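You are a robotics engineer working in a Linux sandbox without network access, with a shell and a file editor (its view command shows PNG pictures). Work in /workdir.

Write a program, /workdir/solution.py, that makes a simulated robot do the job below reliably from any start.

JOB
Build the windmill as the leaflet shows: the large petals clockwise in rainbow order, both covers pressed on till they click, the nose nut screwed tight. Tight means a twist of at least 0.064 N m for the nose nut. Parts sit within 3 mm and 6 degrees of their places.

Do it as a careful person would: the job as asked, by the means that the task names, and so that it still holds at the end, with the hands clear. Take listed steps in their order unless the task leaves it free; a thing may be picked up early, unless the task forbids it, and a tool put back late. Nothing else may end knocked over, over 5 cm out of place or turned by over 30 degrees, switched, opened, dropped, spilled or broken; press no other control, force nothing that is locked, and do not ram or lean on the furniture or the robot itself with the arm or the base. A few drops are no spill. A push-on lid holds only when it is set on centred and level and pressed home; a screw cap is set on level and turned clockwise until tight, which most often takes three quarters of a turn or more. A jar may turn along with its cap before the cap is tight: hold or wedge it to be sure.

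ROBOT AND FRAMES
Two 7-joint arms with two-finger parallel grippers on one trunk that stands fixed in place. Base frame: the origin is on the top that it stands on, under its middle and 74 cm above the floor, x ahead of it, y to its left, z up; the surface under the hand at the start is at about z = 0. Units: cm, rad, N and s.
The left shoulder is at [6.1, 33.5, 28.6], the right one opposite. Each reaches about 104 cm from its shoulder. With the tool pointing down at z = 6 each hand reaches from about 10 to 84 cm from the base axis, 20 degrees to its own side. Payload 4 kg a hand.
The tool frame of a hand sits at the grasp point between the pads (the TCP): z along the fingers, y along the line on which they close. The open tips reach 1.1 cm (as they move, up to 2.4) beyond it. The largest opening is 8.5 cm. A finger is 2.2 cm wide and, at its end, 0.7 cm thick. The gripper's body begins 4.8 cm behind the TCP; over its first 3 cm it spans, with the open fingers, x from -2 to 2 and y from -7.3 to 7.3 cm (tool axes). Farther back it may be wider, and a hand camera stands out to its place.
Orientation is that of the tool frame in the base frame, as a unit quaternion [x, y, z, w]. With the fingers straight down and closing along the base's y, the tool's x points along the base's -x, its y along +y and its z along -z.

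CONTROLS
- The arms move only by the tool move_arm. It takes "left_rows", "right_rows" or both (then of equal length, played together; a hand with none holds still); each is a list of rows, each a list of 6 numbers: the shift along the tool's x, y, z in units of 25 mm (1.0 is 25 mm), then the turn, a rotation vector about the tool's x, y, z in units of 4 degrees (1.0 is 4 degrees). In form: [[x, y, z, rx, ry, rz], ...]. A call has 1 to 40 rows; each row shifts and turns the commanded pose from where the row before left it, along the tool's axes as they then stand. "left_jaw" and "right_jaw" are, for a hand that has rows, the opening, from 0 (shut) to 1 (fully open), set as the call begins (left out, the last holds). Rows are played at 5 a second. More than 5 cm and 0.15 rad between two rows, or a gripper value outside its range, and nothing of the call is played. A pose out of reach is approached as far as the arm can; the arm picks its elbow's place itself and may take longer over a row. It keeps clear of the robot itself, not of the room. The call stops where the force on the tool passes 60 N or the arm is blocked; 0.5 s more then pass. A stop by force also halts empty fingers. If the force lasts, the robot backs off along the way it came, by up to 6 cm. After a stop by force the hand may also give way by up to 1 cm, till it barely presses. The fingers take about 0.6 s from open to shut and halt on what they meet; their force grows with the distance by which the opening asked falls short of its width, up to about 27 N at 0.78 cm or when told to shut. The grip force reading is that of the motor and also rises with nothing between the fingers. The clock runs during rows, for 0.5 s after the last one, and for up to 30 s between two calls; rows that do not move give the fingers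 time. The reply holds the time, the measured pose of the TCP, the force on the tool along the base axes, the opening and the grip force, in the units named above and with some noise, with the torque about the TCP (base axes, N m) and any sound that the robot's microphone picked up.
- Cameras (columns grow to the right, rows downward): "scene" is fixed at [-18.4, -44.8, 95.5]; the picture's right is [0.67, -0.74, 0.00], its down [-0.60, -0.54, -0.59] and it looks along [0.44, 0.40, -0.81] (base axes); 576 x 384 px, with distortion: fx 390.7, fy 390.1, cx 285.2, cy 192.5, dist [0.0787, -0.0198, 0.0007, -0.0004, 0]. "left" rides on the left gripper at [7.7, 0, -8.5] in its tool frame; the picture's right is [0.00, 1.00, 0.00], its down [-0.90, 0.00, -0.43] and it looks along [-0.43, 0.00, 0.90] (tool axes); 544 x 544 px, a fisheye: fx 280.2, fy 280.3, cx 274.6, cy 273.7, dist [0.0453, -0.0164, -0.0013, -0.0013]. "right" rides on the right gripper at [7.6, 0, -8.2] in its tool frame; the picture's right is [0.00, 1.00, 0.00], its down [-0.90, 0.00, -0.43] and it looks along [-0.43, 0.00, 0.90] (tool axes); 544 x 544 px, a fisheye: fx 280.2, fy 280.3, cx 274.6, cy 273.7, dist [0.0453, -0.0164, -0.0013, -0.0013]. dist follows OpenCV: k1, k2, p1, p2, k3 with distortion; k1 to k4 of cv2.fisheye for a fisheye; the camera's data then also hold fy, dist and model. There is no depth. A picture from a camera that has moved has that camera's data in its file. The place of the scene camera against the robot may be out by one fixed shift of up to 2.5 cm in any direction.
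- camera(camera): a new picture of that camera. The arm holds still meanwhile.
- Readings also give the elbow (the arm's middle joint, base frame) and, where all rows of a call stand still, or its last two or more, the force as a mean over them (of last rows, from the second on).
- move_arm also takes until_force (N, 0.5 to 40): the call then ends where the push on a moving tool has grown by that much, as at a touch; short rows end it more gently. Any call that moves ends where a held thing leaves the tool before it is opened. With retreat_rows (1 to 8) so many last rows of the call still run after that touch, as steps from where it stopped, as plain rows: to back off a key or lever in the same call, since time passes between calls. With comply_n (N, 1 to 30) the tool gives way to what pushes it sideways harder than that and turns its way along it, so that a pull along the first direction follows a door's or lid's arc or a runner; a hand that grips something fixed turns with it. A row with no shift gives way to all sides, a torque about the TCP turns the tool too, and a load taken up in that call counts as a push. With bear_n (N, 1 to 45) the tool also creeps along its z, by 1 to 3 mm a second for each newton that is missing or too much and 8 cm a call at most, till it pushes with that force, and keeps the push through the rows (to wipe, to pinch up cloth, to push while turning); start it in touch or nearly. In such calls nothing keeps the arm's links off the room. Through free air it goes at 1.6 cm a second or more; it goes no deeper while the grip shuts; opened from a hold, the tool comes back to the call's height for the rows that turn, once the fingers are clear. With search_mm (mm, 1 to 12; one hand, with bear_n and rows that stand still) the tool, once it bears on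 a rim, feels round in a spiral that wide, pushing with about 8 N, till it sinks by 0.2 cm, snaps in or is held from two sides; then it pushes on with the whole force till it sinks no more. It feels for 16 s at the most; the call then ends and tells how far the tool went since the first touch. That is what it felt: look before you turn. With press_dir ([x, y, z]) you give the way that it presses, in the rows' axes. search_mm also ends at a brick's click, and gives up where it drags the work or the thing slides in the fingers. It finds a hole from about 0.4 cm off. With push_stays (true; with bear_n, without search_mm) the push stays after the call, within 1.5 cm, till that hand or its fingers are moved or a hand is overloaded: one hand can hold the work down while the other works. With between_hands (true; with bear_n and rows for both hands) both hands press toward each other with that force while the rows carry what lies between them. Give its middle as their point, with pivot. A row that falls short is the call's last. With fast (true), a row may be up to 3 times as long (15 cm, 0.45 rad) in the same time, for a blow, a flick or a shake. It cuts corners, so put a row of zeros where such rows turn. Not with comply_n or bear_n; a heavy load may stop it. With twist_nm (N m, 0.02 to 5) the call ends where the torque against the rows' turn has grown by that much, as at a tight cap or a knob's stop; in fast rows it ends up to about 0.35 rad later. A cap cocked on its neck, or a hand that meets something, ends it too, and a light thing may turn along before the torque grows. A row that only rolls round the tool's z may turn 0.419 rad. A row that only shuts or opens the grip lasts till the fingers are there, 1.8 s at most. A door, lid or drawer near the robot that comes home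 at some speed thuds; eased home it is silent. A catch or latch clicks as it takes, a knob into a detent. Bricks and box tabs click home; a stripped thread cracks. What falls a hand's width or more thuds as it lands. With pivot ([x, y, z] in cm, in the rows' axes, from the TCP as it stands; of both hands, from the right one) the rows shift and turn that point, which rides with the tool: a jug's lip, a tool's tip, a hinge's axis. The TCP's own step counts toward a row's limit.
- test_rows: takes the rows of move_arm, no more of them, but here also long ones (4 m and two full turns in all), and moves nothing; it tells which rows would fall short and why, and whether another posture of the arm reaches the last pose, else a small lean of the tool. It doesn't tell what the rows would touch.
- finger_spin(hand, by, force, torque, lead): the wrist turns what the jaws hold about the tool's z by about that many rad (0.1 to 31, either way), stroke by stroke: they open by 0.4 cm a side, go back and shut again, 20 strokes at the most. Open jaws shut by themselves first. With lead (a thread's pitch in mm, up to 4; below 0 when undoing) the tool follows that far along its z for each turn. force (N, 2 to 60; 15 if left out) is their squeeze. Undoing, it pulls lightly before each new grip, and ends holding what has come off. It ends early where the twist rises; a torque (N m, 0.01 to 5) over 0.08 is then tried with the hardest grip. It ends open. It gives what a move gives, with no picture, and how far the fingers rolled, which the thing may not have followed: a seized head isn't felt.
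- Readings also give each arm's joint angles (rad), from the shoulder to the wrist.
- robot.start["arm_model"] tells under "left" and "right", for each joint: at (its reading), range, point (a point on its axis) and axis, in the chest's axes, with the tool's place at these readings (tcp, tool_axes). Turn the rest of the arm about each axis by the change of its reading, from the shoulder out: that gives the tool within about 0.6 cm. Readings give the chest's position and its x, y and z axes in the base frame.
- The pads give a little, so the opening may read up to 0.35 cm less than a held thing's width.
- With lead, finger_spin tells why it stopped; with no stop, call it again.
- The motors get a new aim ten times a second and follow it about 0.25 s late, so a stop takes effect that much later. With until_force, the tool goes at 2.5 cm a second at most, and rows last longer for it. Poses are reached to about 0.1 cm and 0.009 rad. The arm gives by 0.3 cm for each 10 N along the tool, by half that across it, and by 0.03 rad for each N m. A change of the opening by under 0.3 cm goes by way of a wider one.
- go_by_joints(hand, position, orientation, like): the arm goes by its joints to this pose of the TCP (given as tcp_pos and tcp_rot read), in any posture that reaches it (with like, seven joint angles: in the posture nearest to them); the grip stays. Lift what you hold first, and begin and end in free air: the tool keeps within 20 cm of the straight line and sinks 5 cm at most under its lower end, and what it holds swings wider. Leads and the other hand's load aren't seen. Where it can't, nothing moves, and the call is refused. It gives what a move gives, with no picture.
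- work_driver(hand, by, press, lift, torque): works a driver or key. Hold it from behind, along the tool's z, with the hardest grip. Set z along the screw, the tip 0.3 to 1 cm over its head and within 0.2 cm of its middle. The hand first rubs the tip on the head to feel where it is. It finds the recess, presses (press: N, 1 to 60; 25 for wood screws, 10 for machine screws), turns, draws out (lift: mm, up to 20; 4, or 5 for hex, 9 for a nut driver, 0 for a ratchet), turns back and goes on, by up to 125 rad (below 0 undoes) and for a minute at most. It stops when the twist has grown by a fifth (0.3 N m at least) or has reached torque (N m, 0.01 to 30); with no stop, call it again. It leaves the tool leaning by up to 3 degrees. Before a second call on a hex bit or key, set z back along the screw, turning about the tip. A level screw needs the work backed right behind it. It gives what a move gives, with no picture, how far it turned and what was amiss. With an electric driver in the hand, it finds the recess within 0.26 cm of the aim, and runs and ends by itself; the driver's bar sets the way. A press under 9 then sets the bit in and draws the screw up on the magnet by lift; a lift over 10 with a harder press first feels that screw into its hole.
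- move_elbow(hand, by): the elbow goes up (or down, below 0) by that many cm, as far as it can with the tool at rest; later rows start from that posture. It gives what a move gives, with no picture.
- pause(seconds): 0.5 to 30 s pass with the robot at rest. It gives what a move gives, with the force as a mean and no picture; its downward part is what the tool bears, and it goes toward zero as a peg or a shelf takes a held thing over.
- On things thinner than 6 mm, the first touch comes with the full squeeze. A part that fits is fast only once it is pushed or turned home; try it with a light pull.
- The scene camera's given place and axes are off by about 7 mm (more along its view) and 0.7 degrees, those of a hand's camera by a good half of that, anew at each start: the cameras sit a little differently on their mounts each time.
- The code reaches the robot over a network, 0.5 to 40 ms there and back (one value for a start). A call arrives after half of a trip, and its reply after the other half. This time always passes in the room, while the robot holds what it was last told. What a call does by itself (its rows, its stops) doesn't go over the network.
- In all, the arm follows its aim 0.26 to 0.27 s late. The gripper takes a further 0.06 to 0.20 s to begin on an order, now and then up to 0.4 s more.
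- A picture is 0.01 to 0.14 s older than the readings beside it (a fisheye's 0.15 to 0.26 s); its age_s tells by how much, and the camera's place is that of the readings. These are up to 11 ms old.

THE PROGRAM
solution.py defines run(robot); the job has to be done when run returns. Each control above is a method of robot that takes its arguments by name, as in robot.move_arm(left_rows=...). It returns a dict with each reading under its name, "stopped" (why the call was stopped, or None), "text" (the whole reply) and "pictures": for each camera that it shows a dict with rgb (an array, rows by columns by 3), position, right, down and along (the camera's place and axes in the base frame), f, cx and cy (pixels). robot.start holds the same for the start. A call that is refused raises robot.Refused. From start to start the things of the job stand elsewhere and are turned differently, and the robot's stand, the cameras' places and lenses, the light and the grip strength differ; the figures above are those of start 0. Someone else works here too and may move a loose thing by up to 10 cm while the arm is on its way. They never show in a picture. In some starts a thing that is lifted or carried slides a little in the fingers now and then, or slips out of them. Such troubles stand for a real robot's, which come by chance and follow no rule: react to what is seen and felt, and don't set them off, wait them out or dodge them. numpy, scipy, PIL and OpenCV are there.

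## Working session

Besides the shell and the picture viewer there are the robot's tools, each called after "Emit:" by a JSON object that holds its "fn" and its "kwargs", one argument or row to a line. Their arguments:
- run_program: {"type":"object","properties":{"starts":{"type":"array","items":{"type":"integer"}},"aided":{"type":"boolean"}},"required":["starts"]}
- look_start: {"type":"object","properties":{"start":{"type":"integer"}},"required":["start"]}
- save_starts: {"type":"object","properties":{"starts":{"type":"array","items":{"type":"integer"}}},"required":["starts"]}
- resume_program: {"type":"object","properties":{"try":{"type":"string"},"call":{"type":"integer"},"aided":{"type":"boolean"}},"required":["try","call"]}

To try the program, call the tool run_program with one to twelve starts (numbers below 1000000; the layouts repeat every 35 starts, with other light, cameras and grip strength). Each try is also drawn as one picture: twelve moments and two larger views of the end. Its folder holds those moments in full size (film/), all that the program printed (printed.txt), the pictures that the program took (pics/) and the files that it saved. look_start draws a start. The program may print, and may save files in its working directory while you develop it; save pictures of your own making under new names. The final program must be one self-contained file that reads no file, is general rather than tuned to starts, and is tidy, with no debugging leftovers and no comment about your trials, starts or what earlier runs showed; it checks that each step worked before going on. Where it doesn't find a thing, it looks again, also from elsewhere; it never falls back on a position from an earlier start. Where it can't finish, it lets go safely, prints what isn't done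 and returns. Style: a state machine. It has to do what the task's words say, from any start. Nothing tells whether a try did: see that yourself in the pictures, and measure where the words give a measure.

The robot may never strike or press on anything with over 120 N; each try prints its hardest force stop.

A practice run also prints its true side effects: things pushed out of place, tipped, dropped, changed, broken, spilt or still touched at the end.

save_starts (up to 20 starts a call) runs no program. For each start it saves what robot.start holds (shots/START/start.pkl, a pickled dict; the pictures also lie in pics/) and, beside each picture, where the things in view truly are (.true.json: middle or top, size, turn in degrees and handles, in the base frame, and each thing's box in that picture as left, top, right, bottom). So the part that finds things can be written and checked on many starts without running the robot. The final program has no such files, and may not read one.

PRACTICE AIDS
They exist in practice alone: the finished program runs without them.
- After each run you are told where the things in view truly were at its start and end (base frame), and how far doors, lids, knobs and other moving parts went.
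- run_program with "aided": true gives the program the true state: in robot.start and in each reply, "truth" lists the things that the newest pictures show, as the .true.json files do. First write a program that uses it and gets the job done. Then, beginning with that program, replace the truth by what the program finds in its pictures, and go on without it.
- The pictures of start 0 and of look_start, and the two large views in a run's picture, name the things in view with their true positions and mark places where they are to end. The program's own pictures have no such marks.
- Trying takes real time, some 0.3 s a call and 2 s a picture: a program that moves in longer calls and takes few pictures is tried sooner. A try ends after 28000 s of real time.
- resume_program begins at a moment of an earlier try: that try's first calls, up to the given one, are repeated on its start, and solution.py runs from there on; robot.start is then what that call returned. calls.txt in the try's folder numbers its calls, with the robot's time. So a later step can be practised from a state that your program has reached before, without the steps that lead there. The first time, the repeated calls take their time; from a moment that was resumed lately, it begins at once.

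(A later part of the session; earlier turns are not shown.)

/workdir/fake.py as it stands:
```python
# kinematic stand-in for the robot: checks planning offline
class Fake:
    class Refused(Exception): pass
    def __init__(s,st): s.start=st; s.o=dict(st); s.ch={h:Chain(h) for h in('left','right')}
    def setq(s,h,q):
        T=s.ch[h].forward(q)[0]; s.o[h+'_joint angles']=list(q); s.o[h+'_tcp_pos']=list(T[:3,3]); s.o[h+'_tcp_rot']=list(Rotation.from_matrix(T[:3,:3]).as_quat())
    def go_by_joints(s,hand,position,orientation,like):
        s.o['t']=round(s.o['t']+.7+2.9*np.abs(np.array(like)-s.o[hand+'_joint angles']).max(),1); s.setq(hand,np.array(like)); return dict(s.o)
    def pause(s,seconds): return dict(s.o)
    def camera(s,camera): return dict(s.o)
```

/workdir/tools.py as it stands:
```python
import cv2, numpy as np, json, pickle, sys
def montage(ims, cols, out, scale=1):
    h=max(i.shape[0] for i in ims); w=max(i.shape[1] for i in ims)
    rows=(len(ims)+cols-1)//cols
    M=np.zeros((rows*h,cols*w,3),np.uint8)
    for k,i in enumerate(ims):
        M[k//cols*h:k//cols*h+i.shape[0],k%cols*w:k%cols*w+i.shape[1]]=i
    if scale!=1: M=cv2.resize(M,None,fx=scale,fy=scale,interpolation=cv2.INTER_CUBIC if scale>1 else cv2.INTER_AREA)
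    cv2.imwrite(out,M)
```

Emit:
{"fn": "resume_program", "kwargs": {
  "try": "011_start16",
  "call": 386,
  "aided": true
}}

```text
start 16: the program ran to its end; ended at 1423 s after 351 calls; force stops 0; side effects: none; picture: runs/013_start16/film.png
truly, at the start (base frame, cm): axle collar middle [37.4, 9.4, 0.7], turned 9.0 degrees; large hub middle [17.9, 58.0, 2.0], turned -132.0 degrees; large petal middle [33.6, 40.6, 2.9], turned 90.0 degrees; large petal middle [55.0, -18.1, 1.2], turned 28.0 degrees; large petal middle [22.1, 12.7, 1.2], turned -147.0 degrees; large petal middle [45.4, 47.4, 1.2], turned -17.0 degrees; large petal middle [31.7, 0.9, 1.5], turned -172.0 degrees; large petal middle [45.4, 64.5, 1.2], turned 107.0 degrees; small hub middle [8.5, 13.0, 2.0], turned -136.0 degrees; small petal middle [23.7, -10.1, 1.4], turned 152.0 degrees; small petal middle [66.7, 7.4, 1.4], turned 51.0 degrees; small petal middle [52.2, 12.1, 1.4], turned 147.0 degrees; large hub cover middle [30.7, 27.7, 0.8], turned -77.0 degrees; small hub cover middle [37.0, -38.5, 0.8], turned 178.0 degrees; nose nut middle [14.7, -10.5, 0.9], turned 103.0 degrees; windmill stick middle [47.1, 17.0, 8.0], turned -90.0 degrees
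truly, at the end (base frame, cm): large hub middle [34.0, 17.0, 6.0], turned 179.0 degrees; large petal middle [41.8, 16.8, 6.4], turned -1.0 degrees; large petal middle [37.7, 10.2, 6.4], turned -61.0 degrees; large petal middle [29.9, 10.3, 6.4], turned -121.0 degrees; large petal middle [26.2, 17.2, 6.4], turned 179.0 degrees; large petal middle [30.3, 23.9, 6.4], turned 119.0 degrees; large petal middle [38.1, 23.7, 6.4], turned 59.0 degrees; small hub middle [34.0, 17.0, 11.1], turned -142.0 degrees; small petal middle [33.3, 21.8, 11.1], turned 98.0 degrees; small petal middle [38.4, 15.2, 11.1], turned -22.0 degrees; small petal middle [30.2, 14.1, 11.1], turned -142.0 degrees; large hub cover middle [34.0, 17.0, 8.3], turned 12.0 degrees; small hub cover middle [34.0, 17.0, 13.4], turned -142.0 degrees; nose nut middle [34.0, 17.0, 15.2], turned -81.0 degrees
not done: []
```

```bash
cd /workdir; cut -c1-330 runs/013_start16/notes.txt | grep -E "press|ease|spin|truth|down|CHOOSE|TROU|nut|Error|seated" | awk '{k=$0; sub(/^[^]]*]/,"",k); if (k!=p) print; p=k}'
```

```text
[388 700] truth [('hub cover', 8.8, -23.0, 0)]
[393 711] truth [('hub cover', 17.0, 7.0, 1)]
[404 726] down STOP6 [ 0.034 0.025 0.089 -0.005 0.004 0.006] [ 0.3 -0.6 1.3] ["STOP6"]
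[405 728] press 0 None [ 0.057 0.011 0.08 -0.004 0.003 0.006] [-0.7 0.2 3.6] [0.0, 0.03, 0.0] 2.36 []
[406 729] press 1 None [ 0.04 -0.044 0.071 -0.002 0.002 0.008] [-0.9 -1.8 7.3] [-0.04, 0.08, 0.03] 2.36 []
[407 731] press 2 None [ 0.107 -0.089 0.06 -0.004 0.003 0.008] [-1.4 -1.5 10.3] [-0.05, 0.06, 0.0] 2.36 []
[408 732] press 3 None [ 0.139 -0.094 0.02 -0.005 -0.001 0.007] [-0.8 -2. 12. ] [0.0, 0.04, -0.02] 2.36 []
[409 734] press 4 None [ 0.102 -0.072 -0.08 -0.008 -0.002 0.006] [ 0. -0.6 13.5] [-0.01, 0.06, -0.07] 2.36 []
[410 736] press 5 None [ 0.095 -0.106 -0.179 -0.003 0. 0.007] [-1.9 -3. 14.6] [-0.08, 0.14, -0.03] 2.36 []
[411 737] press 6 None [ 0.123 -0.112 -0.19 -0.004 0.001 0.007] [-1.2 -4.1 17.7] [-0.13, 0.15, -0.01] 2.36 []
[412 738] press 7 None [ 0.125 -0.107 -0.199 -0.006 -0.003 0.007] [-0.5 -3. 20.3] [-0.13, 0.13, -0.01] 2.36 []
[413 740] press 8 None [ 0.128 -0.111 -0.209 -0.004 -0.004 0.009] [-3.2 -4.2 23.6] [-0.13, 0.18, 0.0] 2.36 []
[414 742] press 9 None [ 0.148 -0.111 -0.219 -0.004 -0.004 0.009] [-3.1 -4.8 26.3] [-0.15, 0.22, 0.02] 2.36 []
[415 743] press 10 None [ 0.16 -0.105 -0.228 -0.003 -0.005 0.01 ] [-3.8 -5.2 30.3] [-0.18, 0.25, 0.02] 2.36 []
[416 745] press 11 None [ 0.16 -0.105 -0.218 -0.003 -0.005 0.01 ] [-4.1 -7.6 33.3] [-0.23, 0.27, -0.01] 2.36 []
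[417 746] press 12 None [ 0.178 -0.101 -0.229 -0.004 -0.004 0.009] [-3.8 -8.7 36.6] [-0.31, 0.3, 0.04] 2.36 []
[418 748] press 13 None [ 0.17 -0.105 -0.228 -0.003 -0.005 0.01 ] [-5.2 -8.6 38.3] [-0.36, 0.28, 0.02] 2.36 []
[419 749] ease [ 0.17 -0.105 -0.228 -0.003 -0.005 0.01 ] [-3.9 -7.6 35.2]
[420 750] ease [ 0.182 -0.108 -0.229 -0.004 -0.002 0.009] [-5.2 -7.7 32.9]
[421 751] ease [ 0.172 -0.108 -0.219 -0.004 -0.002 0.009] [-4.2 -6.8 29.4]
[422 752] ease [ 0.158 -0.111 -0.219 -0.004 -0.004 0.009] [-4.3 -4.2 26. ]
[423 753] ease [ 0.134 -0.113 -0.218 -0.005 -0.006 0.01 ] [-3.3 -3.2 23.3]
[424 754] ease [ 0.114 -0.113 -0.218 -0.005 -0.006 0.01 ] [-2.9 -1.8 19.7]
[425 755] ease [ 0.114 -0.113 -0.228 -0.005 -0.006 0.01 ] [-2.4 -2. 18.1]
[426 756] ease [ 0.118 -0.121 -0.219 -0.004 -0.004 0.009] [-1.6 -1.4 13.9]
[427 758] ease [ 0.098 -0.121 -0.219 -0.004 -0.004 0.009] [-2.9 -0.8 10.2]
[428 759] ease [ 0.075 -0.126 -0.209 -0.006 -0.003 0.008] [-1.9 0.1 7.5]
[429 760] ease [ 0.039 -0.104 -0.19 -0.005 -0.001 0.009] [-1. 1.4 4.2]
[430 761] ease [-0.087 -0.132 -0.19 -0.004 0.001 0.007] [-2.4 1.8 1.9]
[434 765] truth [('hub cover', 8.3, 11.0, 0)]
[434 765] seated 0.93 [-0.016 -0.006 0.051 -0.006 0.002 0.018]
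[434 765] CHOOSE small hub  right cost 0.3 w 2.2 dir [-0. -0. 1.]
[438 771] truth [('hub cover', 8.3, 11.0, 0)]
[447 782] truth [('small hub', 10.1, -136.0, 0), ('hub cover', 8.3, 11.0, 0)]
[452 789] truth [('small hub', 18.3, -150.0, 1), ('hub cover', 8.3, 11.0, 0)]
[460 800] down STOP6 [ 0.005 -0.102 0.011 -0.007 0.001 -0.001] [ 0.1 -0.5 0.9] []
[464 805] truth [('small hub', 11.1, -151.0, 0), ('hub cover', 8.3, 10.0, 0)]
[464 805] seated 0.78 [-0.029 -0.015 -0.055 -0.009 -0.006 -0.001]
[464 805] CHOOSE small petal 1  left cost 13.8 w 0.2 dir [ 0.52 0.75 -0.41]
[472 822] truth [('small hub', 11.1, -151.0, 0), ('hub cover', 8.3, 10.0, 0)]
[517 905] down STOP11 [-0.025 0.035 0.135 0.007 0.004 -0.002] [ 0.6 -0.2 1.1] []
[521 909] truth [('small hub', 11.1, -151.0, 0), ('hub cover', 8.3, 10.0, 0)]
[521 909] seated 0.87 [-0.018 0.047 0.213 -0.002 0.043 0.003]
[521 909] CHOOSE small petal 2  left cost 13.4 w 1.2 dir [0. 0.99 0.1 ]
[528 930] truth [('small hub', 11.1, -151.0, 0), ('hub cover', 8.3, 10.0, 0)]
[568 1005] down STOP11 [-0.022 -0.005 0.18 -0. 0.004 0.002] [ 0.3 -0.1 1. ] []
[572 1009] truth [('small hub', 11.1, -150.0, 0), ('hub cover', 8.3, 11.0, 0)]
[572 1009] seated 0.91 [0.065 0.008 0.181 0.008 0.044 0.008]
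[572 1009] CHOOSE small petal 3  right cost 13.3 w 1.2 dir [0. 0.99 0.1 ]
[577 1018] truth [('small hub', 11.1, -150.0, 0), ('hub cover', 8.3, 11.0, 0)]
[620 1095] down STOP11 [ 0.055 -0.035 0.063 -0.003 -0. -0.003] [-0.1 -0.6 -0.2] []
[624 1099] truth [('small hub', 11.1, -150.0, 0), ('hub cover', 8.3, 11.0, 0)]
[624 1099] seated 0.87 [-0.055 -0.039 0.3 0.022 0.044 0.004]
[624 1099] CHOOSE small cover  right cost 1.7 w 2.36 dir [ 0.21 -0. 0.98]
[631 1116] truth [('small hub', 11.1, -150.0, 0), ('hub cover', 8.3, 11.0, 0)]
[640 1126] truth [('small hub', 11.1, -150.0, 0), ('hub cover', 8.3, 11.0, 0), ('hub cover', 8.9, 179.0, 0)]
[644 1134] truth [('small hub', 11.1, -150.0, 0), ('hub cover', 8.3, 11.0, 0), ('hub cover', 17.0, -151.0, 1)]
[653 1144] down STOP6 [ 0.026 0.056 0.12 -0.004 -0.002 -0. ] [ 0.9 -0.3 1.6] ["STOP6"]
[654 1146] press 0 None [-0.057 0.025 0.091 -0.002 -0.005 -0.001] [ 0.1 -0.9 3.4] [0.02, 0.0, 0.03] 2.31 []
[655 1148] press 1 None [ 0.045 -0.004 0.081 -0.002 -0.002 -0.001] [ 0.1 -0.9 6.5] [-0.05, 0.07, -0.03] 2.31 []
[656 1149] press 2 None [ 0.037 0.019 0.061 -0. -0.004 -0.001] [-0.9 -0.6 9.3] [-0.03, 0.0, -0.05] 2.29 []
[657 1150] press 3 None [ 0.079 -0.019 0.001 -0.002 -0.005 -0.001] [-0.6 -1. 10.6] [-0.06, 0.07, 0.01] 2.2 []
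[658 1152] press 4 None [ 0.118 0.028 0.001 -0.002 -0.005 -0.001] [-1. -2. 13.7] [-0.15, 0.06, -0.02] 2.25 []
[659 1154] press 5 None [ 0.135 0.032 -0.009 0.001 -0.008 0.001] [-0.6 -1.7 16.7] [-0.09, 0.05, -0.04] 2.25 []
[660 1155] press 6 None [ 0.149 0.116 -0.019 0.001 -0.008 0.001] [-0.4 -2.8 19.2] [-0.13, 0.1, 0.01] 2.25 []
[661 1157] press 7 None [ 0.179 0.155 -0.099 -0. -0.01 0.001] [-1.4 -3.4 20.9] [-0.1, 0.11, -0.02] 2.25 []
[662 1158] press 8 None [ 0.2 0.144 -0.109 0.001 -0.008 0.001] [-2.5 -2.1 23.4] [-0.2, 0.08, 0.01] 2.25 []
[663 1160] press 9 None [ 0.185 0.123 -0.119 0.001 -0.011 0.001] [-2.5 -2.6 26. ] [-0.24, 0.09, 0.03] 2.19 []
[664 1161] press 10 None [ 0.19 0.132 -0.129 0.001 -0.011 0.001] [-2.3 -3.2 28.7] [-0.24, 0.12, -0.01] 2.19 []
[665 1163] press 11 None [ 0.224 0.17 -0.139 0.001 -0.011 0.003] [-3.8 -5. 33.3] [-0.42, 0.18, 0.0] 2.22 []
[666 1164] press 12 None [ 0.251 0.177 -0.119 0.001 -0.011 0.003] [-4.8 -6.8 34.7] [-0.44, 0.15, 0.01] 2.22 []
[667 1166] press 13 None [ 0.251 0.165 -0.13 -0. -0.013 0.003] [-3.9 -6.5 38.6] [-0.47, 0.14, 0.0] 2.22 []
[668 1167] ease [ 0.241 0.147 -0.13 -0. -0.013 0.003] [-4.7 -5.7 36. ]
[669 1168] ease [ 0.226 0.134 -0.129 0.001 -0.011 0.003] [-3.2 -4.6 33.3]
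[670 1169] ease [ 0.195 0.136 -0.139 0.003 -0.013 0.003] [-2.6 -4. 29.5]
[671 1170] ease [ 0.199 0.127 -0.139 0.001 -0.011 0.003] [-3.2 -4.7 26.3]
[672 1171] ease [ 0.198 0.113 -0.139 0.004 -0.011 0.003] [-3.5 -1.9 23.9]
[673 1172] ease [ 0.181 0.065 -0.119 0.004 -0.011 0.003] [-3.2 -3. 21.9]
[674 1174] ease [ 0.168 0.052 -0.119 0.001 -0.011 0.001] [-1.1 -2.1 17.7]
[675 1175] ease [ 0.153 0.026 -0.119 0.001 -0.011 0.001] [-1.1 -0.8 15. ]
[676 1176] ease [ 0.157 0.017 -0.109 -0. -0.01 0.001] [-1.6 -1.2 12.4]
[677 1177] ease [ 0.148 0.013 -0.109 0.001 -0.008 0.001] [-1.2 -0.7 10.5]
[678 1178] ease [ 0.152 0.008 -0.109 -0. -0.01 0.001] [-0.2 -0.2 6.9]
[679 1179] ease [ 0.049 -0.076 -0.099 -0. -0.007 0.002] [0.1 0.7 3.3]
[680 1180] ease [-0.045 -0.092 -0.079 -0.003 -0.004 0.002] [0.1 0.9 0.5]
[684 1184] truth [('small hub', 11.1, -142.0, 0), ('hub cover', 8.3, 13.0, 0), ('hub cover', 13.4, -142.0, 0)]
[684 1184] seated 0.85 [-0.058 0.014 0.137 0.029 -0.006 0.001]
[684 1184] CHOOSE nose nut  left cost 1.9 w 2.6 dir [-0. -0. 1.]
[691 1197] truth [('small hub', 11.1, -142.0, 0), ('hub cover', 8.3, 13.0, 0), ('hub cover', 13.4, -142.0, 0)]
[703 1209] truth [('small hub', 11.1, -142.0, 0), ('hub cover', 8.3, 13.0, 0), ('hub cover', 13.4, -142.0, 0), ('nose nut', 7.9, 104.0, 0)]
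[708 1216] truth [('small hub', 11.1, -142.0, 0), ('hub cover', 8.3, 13.0, 0), ('hub cover', 13.4, -142.0, 0), ('nose nut', 17.1, 147.0, 2)]
[708 1216] nut in hand [ 0.095 0.013 -0.107 0.033 -0.021 -2.094]
[713 1238] down STOP9 [0.039 0.002 0.825 0.002 0.006 0. ] [-0.7 0.5 1. ] []
[714 1240] down STOP3 [ 0.041 -0.004 0.825 -0. 0.004 0. ] [-0.9 0.3 -0.4] []
[715 1241] down STOP3 [ 0.034 0.003 0.825 -0. 0.004 0. ] [0.9 0.6 1.2] []
[716 1280] spin None [-0.002 0.102 16.84 ] [-0.008 -0.013 -1. ] [0.9 0.7 1.1] 3.9 ['fingers rolled: 9.006', 'strokes: 4']
[718 1281] truth [('small hub', 11.1, -142.0, 0), ('hub cover', 8.3, 12.0, 0), ('hub cover', 13.4, -143.0, 0), ('nose nut', 15.5, 36.0, 0)]
[719 1317] spin None [-0.032 0.102 16.73 ] [-0.019 -0.015 -1. ] [-0.3 -0.3 0.4] 3.9 ['fingers rolled: 9.006', 'strokes: 4']
[721 1318] truth [('small hub', 11.1, -142.0, 0), ('hub cover', 8.3, 12.0, 0), ('hub cover', 13.4, -143.0, 0), ('nose nut', 15.4, -120.0, 0)]
[722 1354] spin None [ 0.158 0.152 16.66 ] [-0.012 -0.009 -1. ] [-0.1 -0.1 0.4] 3.99 ['fingers rolled: 9.006', 'strokes: 4']
[724 1355] truth [('small hub', 11.1, -142.0, 0), ('hub cover', 8.3, 12.0, 0), ('hub cover', 13.4, -143.0, 0), ('nose nut', 15.3, 83.0, 0)]
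[725 1400] spin None [ 0.228 0.172 16.69 ] [-0.018 -0.002 -1. ] [-0.5 0. 0.6] 3.99 ['fingers rolled: 9.006', 'strokes: 4']
[727 1400] truth [('small hub', 11.1, -143.0, 0), ('hub cover', 8.3, 12.0, 0), ('hub cover', 13.4, -143.0, 0), ('nose nut', 15.2, -69.0, 0)]
[728 1412] ! finger_spin the twist at the wrist rose to the torque asked for ['fingers rolled: 0.035', 'strokes: 2', 'stopped: the twist at the wrist rose to the torque asked for']
[728 1412] spin the twist at the wrist rose to the torque asked for [ 0.088 0.212 16.72 ] [-0.02 -0.004 -1. ] [ 1.4 0.9 -0.3] 3.93 ['fingers rolled: 0.035', 'strokes: 2', 'stopped: the twist at the wrist rose to the torque asked for']
[730 1413] truth [('small hub', 11.1, -142.0, 0), ('hub cover', 8.3, 12.0, 0), ('hub cover', 13.4, -142.0, 0), ('nose nut', 15.2, -81.0, 0)]
[734 1417] seated 0.62 [ 0.096 0.038 0.586 -0.052 -0.044 0.033]
```

```bash
cd /workdir && ls && wc -l src/*.py && cat build.py && cat harness.py && cat dev.py
```

```text
ba.py
build.py
dev.py
ex1.py
ex2.py
ex3.py
ex4.py
ex_common.py
fake.py
fit0.py
harness.py
kin0.py
kin1.py
lib0.py
ortho.py
pics
planeview.py
runs
shots
solution.py
src
start0
tmp
tools.py
    96 src/a_geom.py
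   131 src/b_shape.py
   122 src/c_kit.py
   157 src/d_view.py
   210 src/e_fit.py
   202 src/f_find.py
   134 src/g_bench.py
   148 src/h_chain.py
   243 src/i_arm.py
   280 src/j_plan.py
   385 src/k_job.py
  2108 total
import glob,sys
parts=sorted(glob.glob('/workdir/src/*.py'))
extra=sys.argv[1:]
if any(e.startswith('-') for e in extra):
    upto=[e for e in extra if e.startswith('-')][0][1:]; parts=[p for p in parts if p.split('/')[-1][0]<=upto]; extra=[e for e in extra if not e.startswith('-')]
s=''.join(open(p).read() for p in parts+extra)
compile(s,'solution.py','exec'); open('/workdir/solution.py','w').write(s); print(len(s.splitlines()),'lines')


# ---- development harness ----
import pickle,time,os,re,traceback
RESUMES=[('011_start16',386)]
_log=open('notes.txt','w'); _calls=[]
def note(*a): print('[%d %.0f]'%(len(_calls)+_base,next((c[2]['t'] for c in _calls[::-1] if 't' in c[2]),0)),*[re.sub(r'\s+',' ',re.sub(r'stopped in row (\d+).*as far along as the tool got',r'STOP\1',str(x))) for x in a],file=_log,flush=True)
def extra(r): return [l for l in r['text'].split('\n') if not re.match(r'(t:|left_|right_|chest|head pan|truth|left joints allow|right joints allow)',l)]
_base=0
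np.set_printoptions(precision=3,suppress=True,linewidth=190)
SHAPES={k:v for k,v in globals().items() if isinstance(v,Shape)}
def snapshot(job):
    b=job.bench; ix=b.parts.index; nm={id(v):k for k,v in SHAPES.items()}
    return dict(fx=[(t.name,nm[id(t.shape)],t.colour,t.pose) for t in b.fixtures],parts=[p.pose for p in b.parts],built=[ix(p) for p in b.built],
      sockets={ix(p):k for p,k in b.sockets.items()},last={ix(p):k for p,k in b.last_seen.items()},clear=[ix(p) for p in job.clear_of_rotor],top=job.room.rotor_top,
      part=ix(job.part) if job.part else None,arm=job.arms.index(job.arm) if job.arm else None,clearing=job.clearing,
      arms=[(a.camera.mount,a.load.pose if a.load else None,dict(vars(a.grip)) if a.grip else None) for a in job.arms])
def restore(job,d):
    b=job.bench
    b.fixtures=[Thing(n,SHAPES[s],c,p) for n,s,c,p in d['fx']]; b.axle,b.leaflet=b.fixtures[1:3]
    for p,q in zip(b.parts,d['parts']): b.place(p,q)
    b.built=[b.parts[i] for i in d['built']]; b.sockets={b.parts[i]:k for i,k in d['sockets'].items()}; b.last_seen={b.parts[i]:k for i,k in d['last'].items()}
    job.clear_of_rotor={b.parts[i] for i in d['clear']}; job.room.rotor_top=d['top']; job.room.axle=b.foot; job.room.leaflet=b.leaflet.pose
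    job.part=None if d['part'] is None else b.parts[d['part']]; job.arm=None if d['arm'] is None else job.arms[d['arm']]; job.clearing=d['clearing']
    for a,(m,l,g) in zip(job.arms,d['arms']):
        a.camera.mount=m; a.load=None if l is None else job.part.at(l); a.grip=g and Grip(**g)
def run(robot):
    global _base
    snaps={}
    class R:
        Refused=robot.Refused; start=robot.start
        def __getattr__(s,k):
            def f(**a):
                o=getattr(robot,k)(**a)
                _calls.append((k,a,{n:v for n,v in o.items() if n!='pictures'}))
                if k=='camera' and 'truth' in o: note('truth',[(t['name'][-9:],t['centre'][2],t['yaw'],t.get('tilt')) for t in o['truth'] if t['centre'][2]>7.5 and ('hub' in t['name'] or 'nut' in t['name'])])
                if o['stopped'] and not a.get('until_force') or extra(o) and k in('move_arm','pause','go_by_joints') and not a.get('until_force'): note('!',k,o['stopped'],extra(o))
                return o
            return f
    state=State.SURVEY
    RESUME=None
    if robot.start['t']>1:
        import glob
        for run_,n in RESUMES:
            o=pickle.load(open(f'/workdir/runs/{run_}/log.pkl','rb')); c=[c[2] for c in o['calls'][:n-o['base']] if 't' in c[2]][-1]
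            if all(length(np.subtract(c[k],robot.start[k]))<.6 for k in('left_tcp_pos','right_tcp_pos')): RESUME=run_,n
        old=pickle.load(open(f'/workdir/runs/{RESUME[0]}/log.pkl','rb')); R.start=old['start']; _base=RESUME[1]
        job=Job(R()); name,d=old['snaps'][RESUME[1]]; restore(job,d); state=State[name]
        for a in job.arms: a.read(robot.start)
    else: job=Job(R())
    def watch(name):
        inner=getattr(job,name.lower())
        def outer():
            if name in('CHOOSE','DECIDE') and job.bench.fixtures: snaps.setdefault(len(_calls)+_base,(name,snapshot(job)))
            if name not in('CHOOSE','PICK'): note(name)
            if STOP(job,name): note('stop'); return None
            try: return inner()
            except Trouble as t: note('TROUBLE',t); raise
        setattr(job,name.lower(),outer)
    for st in State: watch(st.name)
    def see(inner):
        def outer(arm):
            v=inner(arm)
            if job.bench.fixtures: snaps[-len(_calls)-_base]=('LOOK',snapshot(job))
            return v
        return outer
    Arm.look=see(Arm.look)
    t0=time.time()
    try: job.run(state)
    except Exception: note(traceback.format_exc()); print(traceback.format_exc()[-600:])
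    finally:
        note('real %.0f cpu %.0f'%(time.time()-t0,time.process_time()))
        pickle.dump(dict(start=R.start,calls=_calls,base=_base,snaps=snaps),open('log.pkl','wb'))
def STOP(job,name): return sum(job.troubles.values())>=4
import glob,pickle,json,time,sys,os
for f in sorted(glob.glob('/workdir/src/*.py')): exec(compile(open(f).read(),f,'exec'))
from tools import montage
np.set_printoptions(precision=3,suppress=True,linewidth=190)
PAL=np.array([[150,120,80],[255,180,220],[80,50,30],[255,255,255],[0,0,0],[255,0,0],[255,140,0],[255,255,0],[0,200,0],[0,160,160],[0,80,255],[160,0,255]],np.uint8)[:,::-1]
def truth(s):
    th={}
    for c in ('scene','left','right'):
        for t in json.load(open(f'shots/{s}/pics/000_{c}.true.json'))['things']: th[(t['name'],tuple(t['centre']))]=t
    return list(th.values())
def start(s): return pickle.load(open(f'shots/{s}/start.pkl','rb'))
def survey(path):
    log=pickle.load(open(path,'rb'))
    cams={s:Camera(log[0],s) for s in('left','right')}
    first=[View(log[0],cams[s]) for s in cams]
    for v in first: mount_from_fingers(v)
    return first,[View(e,cams[next(iter(e['pictures']))]) for e in log[1:]]
def draw(v,things,spot=None,half=None,zoom=2,gain=1.4):
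    im=cv2.resize(np.clip(v.rgb[...,::-1]*float(gain),0,255).astype(np.uint8),None,fx=zoom,fy=zoom,interpolation=cv2.INTER_CUBIC)
    for t in things:
        ch,_=visible_edges(t,v,[o for o in things if o is not t])
        for p in v.pixels(apply(t.pose,t.shape.points[ch])): cv2.circle(im,tuple(np.round((p+.5)*zoom-.5).astype(int)),0,(255,0,255) if t.colour in(GREEN,YELLOW,WHITE,TEAL) else (0,255,0))
    if spot is not None:
        c=np.clip((v.pixels(np.array(spot,float))*zoom).astype(int),half,544*zoom-half); im=im[c[1]-half:c[1]+half,c[0]-half:c[0]+half]
    return im
def zyx(T): return np.degrees(Rotation.from_matrix(T[:3,:3]).as_euler('ZYX')).round(0)
def world(path,cache=True):
    "bench+arms from a survey log"
    pk=path.replace('.pkl','_w.pkl'); st=pickle.load(open(path,'rb'))[0]
    exec(open('/workdir/fake.py').read(),globals())
    R=Fake(st); room=Room(); L,Rt=Arm(R,'left',room),Arm(R,'right',room); L.other,Rt.other=Rt,L
    b=Bench()
    if cache and os.path.exists(pk):
        fx,ps,m=pickle.load(open(pk,'rb'))
        b.fixtures=[Thing(n,sh,c,p) for (n,sh,c),p in zip([('cradle',CRADLE,None),('axle',AXLE,None),('leaflet',LEAFLET,None),('rack',LARGE_RACK,BROWN),('rack',LARGE_RACK,BROWN),('rack',SMALL_RACK,BROWN)],fx)]
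        b.axle,b.leaflet=b.fixtures[1:3]
        for p,q in zip(b.parts,ps): p.pose=q
    else:
        first,views=survey(path); b.calibrate(find_cradle(first),first+views); b.find_parts(b.parts,first+views); m=[v.camera.mount for v in first]
        pickle.dump(([f.pose for f in b.fixtures],[p.pose for p in b.parts],m),open(pk,'wb'))
    L.camera.mount,Rt.camera.mount=m; room.axle=b.foot; room.leaflet=b.leaflet.pose
    return b,L,Rt,room
AX={0:(34,-3),1:(34,-8),2:(34,-13),3:(29,22),4:(34,17),5:(34,-3),6:(34,-3),7:(29,2),8:(34,-8),9:(34,-23),10:(34,-3),11:(34,-13),12:(34,-3),13:(34,7),14:(29,2),15:(34,17),16:(34,17),17:(29,-18),18:(34,17),19:(34,-13),20:(34,7),21:(34,-3),22:(34,-18),23:(34,17),24:(34,-3)}
def true_world(s):
    exec(open('/workdir/fake.py').read(),globals())
    R=Fake(start(s)); room=Room(); L,Rt=Arm(R,'left',room),Arm(R,'right',room); L.other,Rt.other=Rt,L
    b=Bench(); A=shift(*AX[s])
    b.fixtures=[Thing('cradle',CRADLE,None,A),Thing('axle',AXLE,None,A),Thing('leaflet',LEAFLET,None,A@shift(30,28)),Thing('rack',LARGE_RACK,BROWN,A@shift(-.5,19)),Thing('rack',LARGE_RACK,BROWN,A@shift(-.5,-19)),Thing('rack',SMALL_RACK,BROWN,A@shift(14.5,-17)@turn(Z*np.pi/2))]
    b.axle,b.leaflet=b.fixtures[1:3]; room.axle=b.foot; room.leaflet=b.leaflet.pose
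    sh={'axle collar':COLLAR,'large hub':LARGE_HUB,'large petal':LARGE_PETAL,'small hub':SMALL_HUB,'small petal':SMALL_PETAL,'large hub cover':LARGE_COVER,'small hub cover':SMALL_COVER,'nose nut':NUT}
    odd=[]
    for t in truth(s):
        if t['name'] not in sh: continue
        S=sh[t['name']]; T=turn(Z*rad(t['yaw']))
        if S.blades:
            if abs(t['tilt']-(38.5 if S is LARGE_PETAL else 81))<1.6: T=T@S.rests[0]
            elif t['tilt']<5: T=T@turn(Y*rad(t['tilt']))
            else: odd.append((t['name'],t['tilt'])); continue
        T=moved(T,np.array(t['centre'])-apply(T,S.middle))
        if not S.blades: T[2,3]=0
        next(p for p in b.parts if p.shape is S and p.pose is None).pose=T
    for a in (L,Rt): a.park()
    return b,L,Rt,room,odd
def sketch(b,part,half=22,k=8,tool=None,opening=2):
    im=np.full((2*half*k,2*half*k,3),(90,130,160),np.uint8); c=part.middle
    def px(p): return np.round(np.c_[c[1]-p[:,1]+half,c[0]-p[:,0]+half]*k).astype(np.int32)
    for t in sorted(b.others(),key=lambda t:t.middle[2]):
        col=(120,120,120) if t.colour is None else tuple(map(int,PAL[t.colour]))
        if t is part: col=(255,0,255)
        for sld in t.shape.solids+t.shape.blades:
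            h=cv2.convexHull(px(apply(t.pose,sld))); cv2.fillPoly(im,[h],col); cv2.polylines(im,[h],True,(0,0,0))
    if tool is not None:
        for sld in gripper_bulk(opening).solids: cv2.polylines(im,[cv2.convexHull(px(apply(tool,sld)))],True,(255,255,0))
    return im

# ---- replay of a harness run ----
import re as _re
_h=open('/workdir/harness.py').read()
exec(_h[_h.index('SHAPES='):_h.index('def run(robot)')])
class Replay:
    def __init__(s,run):
        s.dir=f'/workdir/runs/{run}'; s.log=pickle.load(open(s.dir+'/log.pkl','rb')); s.base=s.log['base']
        class R: start=s.log['start']; Refused=Exception
        s.job=Job(R()); s.bench=s.job.bench
        s.shots=[k+1+s.base for k,c in enumerate(s.log['calls']) if c[0]=='camera']
        s.files=sorted(glob.glob(s.dir+'/pics/*.png'),key=lambda f:int(f.split('/')[-1].split('_')[0])); s.files=s.files[len(s.files)-len(s.shots):]
    def call(s,n): return s.log['calls'][n-1-s.base]
    def at(s,n,look=True):
        sn=s.log['snaps']; k=-n if look and -n in sn else max(k for k in sn if 0<k<=n)
        restore(s.job,sn[k][1])
        r=next(c[2] for c in s.log['calls'][:n-s.base][::-1] if 't' in c[2])
        for a in s.job.arms: a.read(r)
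        return s.job
    def view(s,n):
        name,args,_=s.call(n); side=args['camera']
        f=s.files[s.shots.index(n)]; assert side in f
        pic=json.load(open(f[:-4]+'.json')); pic['rgb']=cv2.imread(f)[...,::-1]
        arm=s.job.arms[side=='right']
        return View({**s.call(n-1)[2],'pictures':{side:pic}},arm.camera)
    def arm(s,n): return s.job.arms[s.call(n)[1]['camera']=='right']
def crop(v,things,spot,half=200,zoom=3,gain=1.3): return draw(v,things,spot,half,zoom,gain)
def save(ims,name='tmp/v.png',cols=4):
    h=max(i.shape[0] for i in ims); w=max(i.shape[1] for i in ims); ims=[cv2.copyMakeBorder(i,0,h-i.shape[0],0,w-i.shape[1],0) for i in ims]
    cols=min(cols,len(ims)); ims+=[np.zeros_like(ims[0])]*(-len(ims)%cols)
    cv2.imwrite(name,np.vstack([np.hstack(ims[i:i+cols]) for i in range(0,len(ims),cols)]))
```

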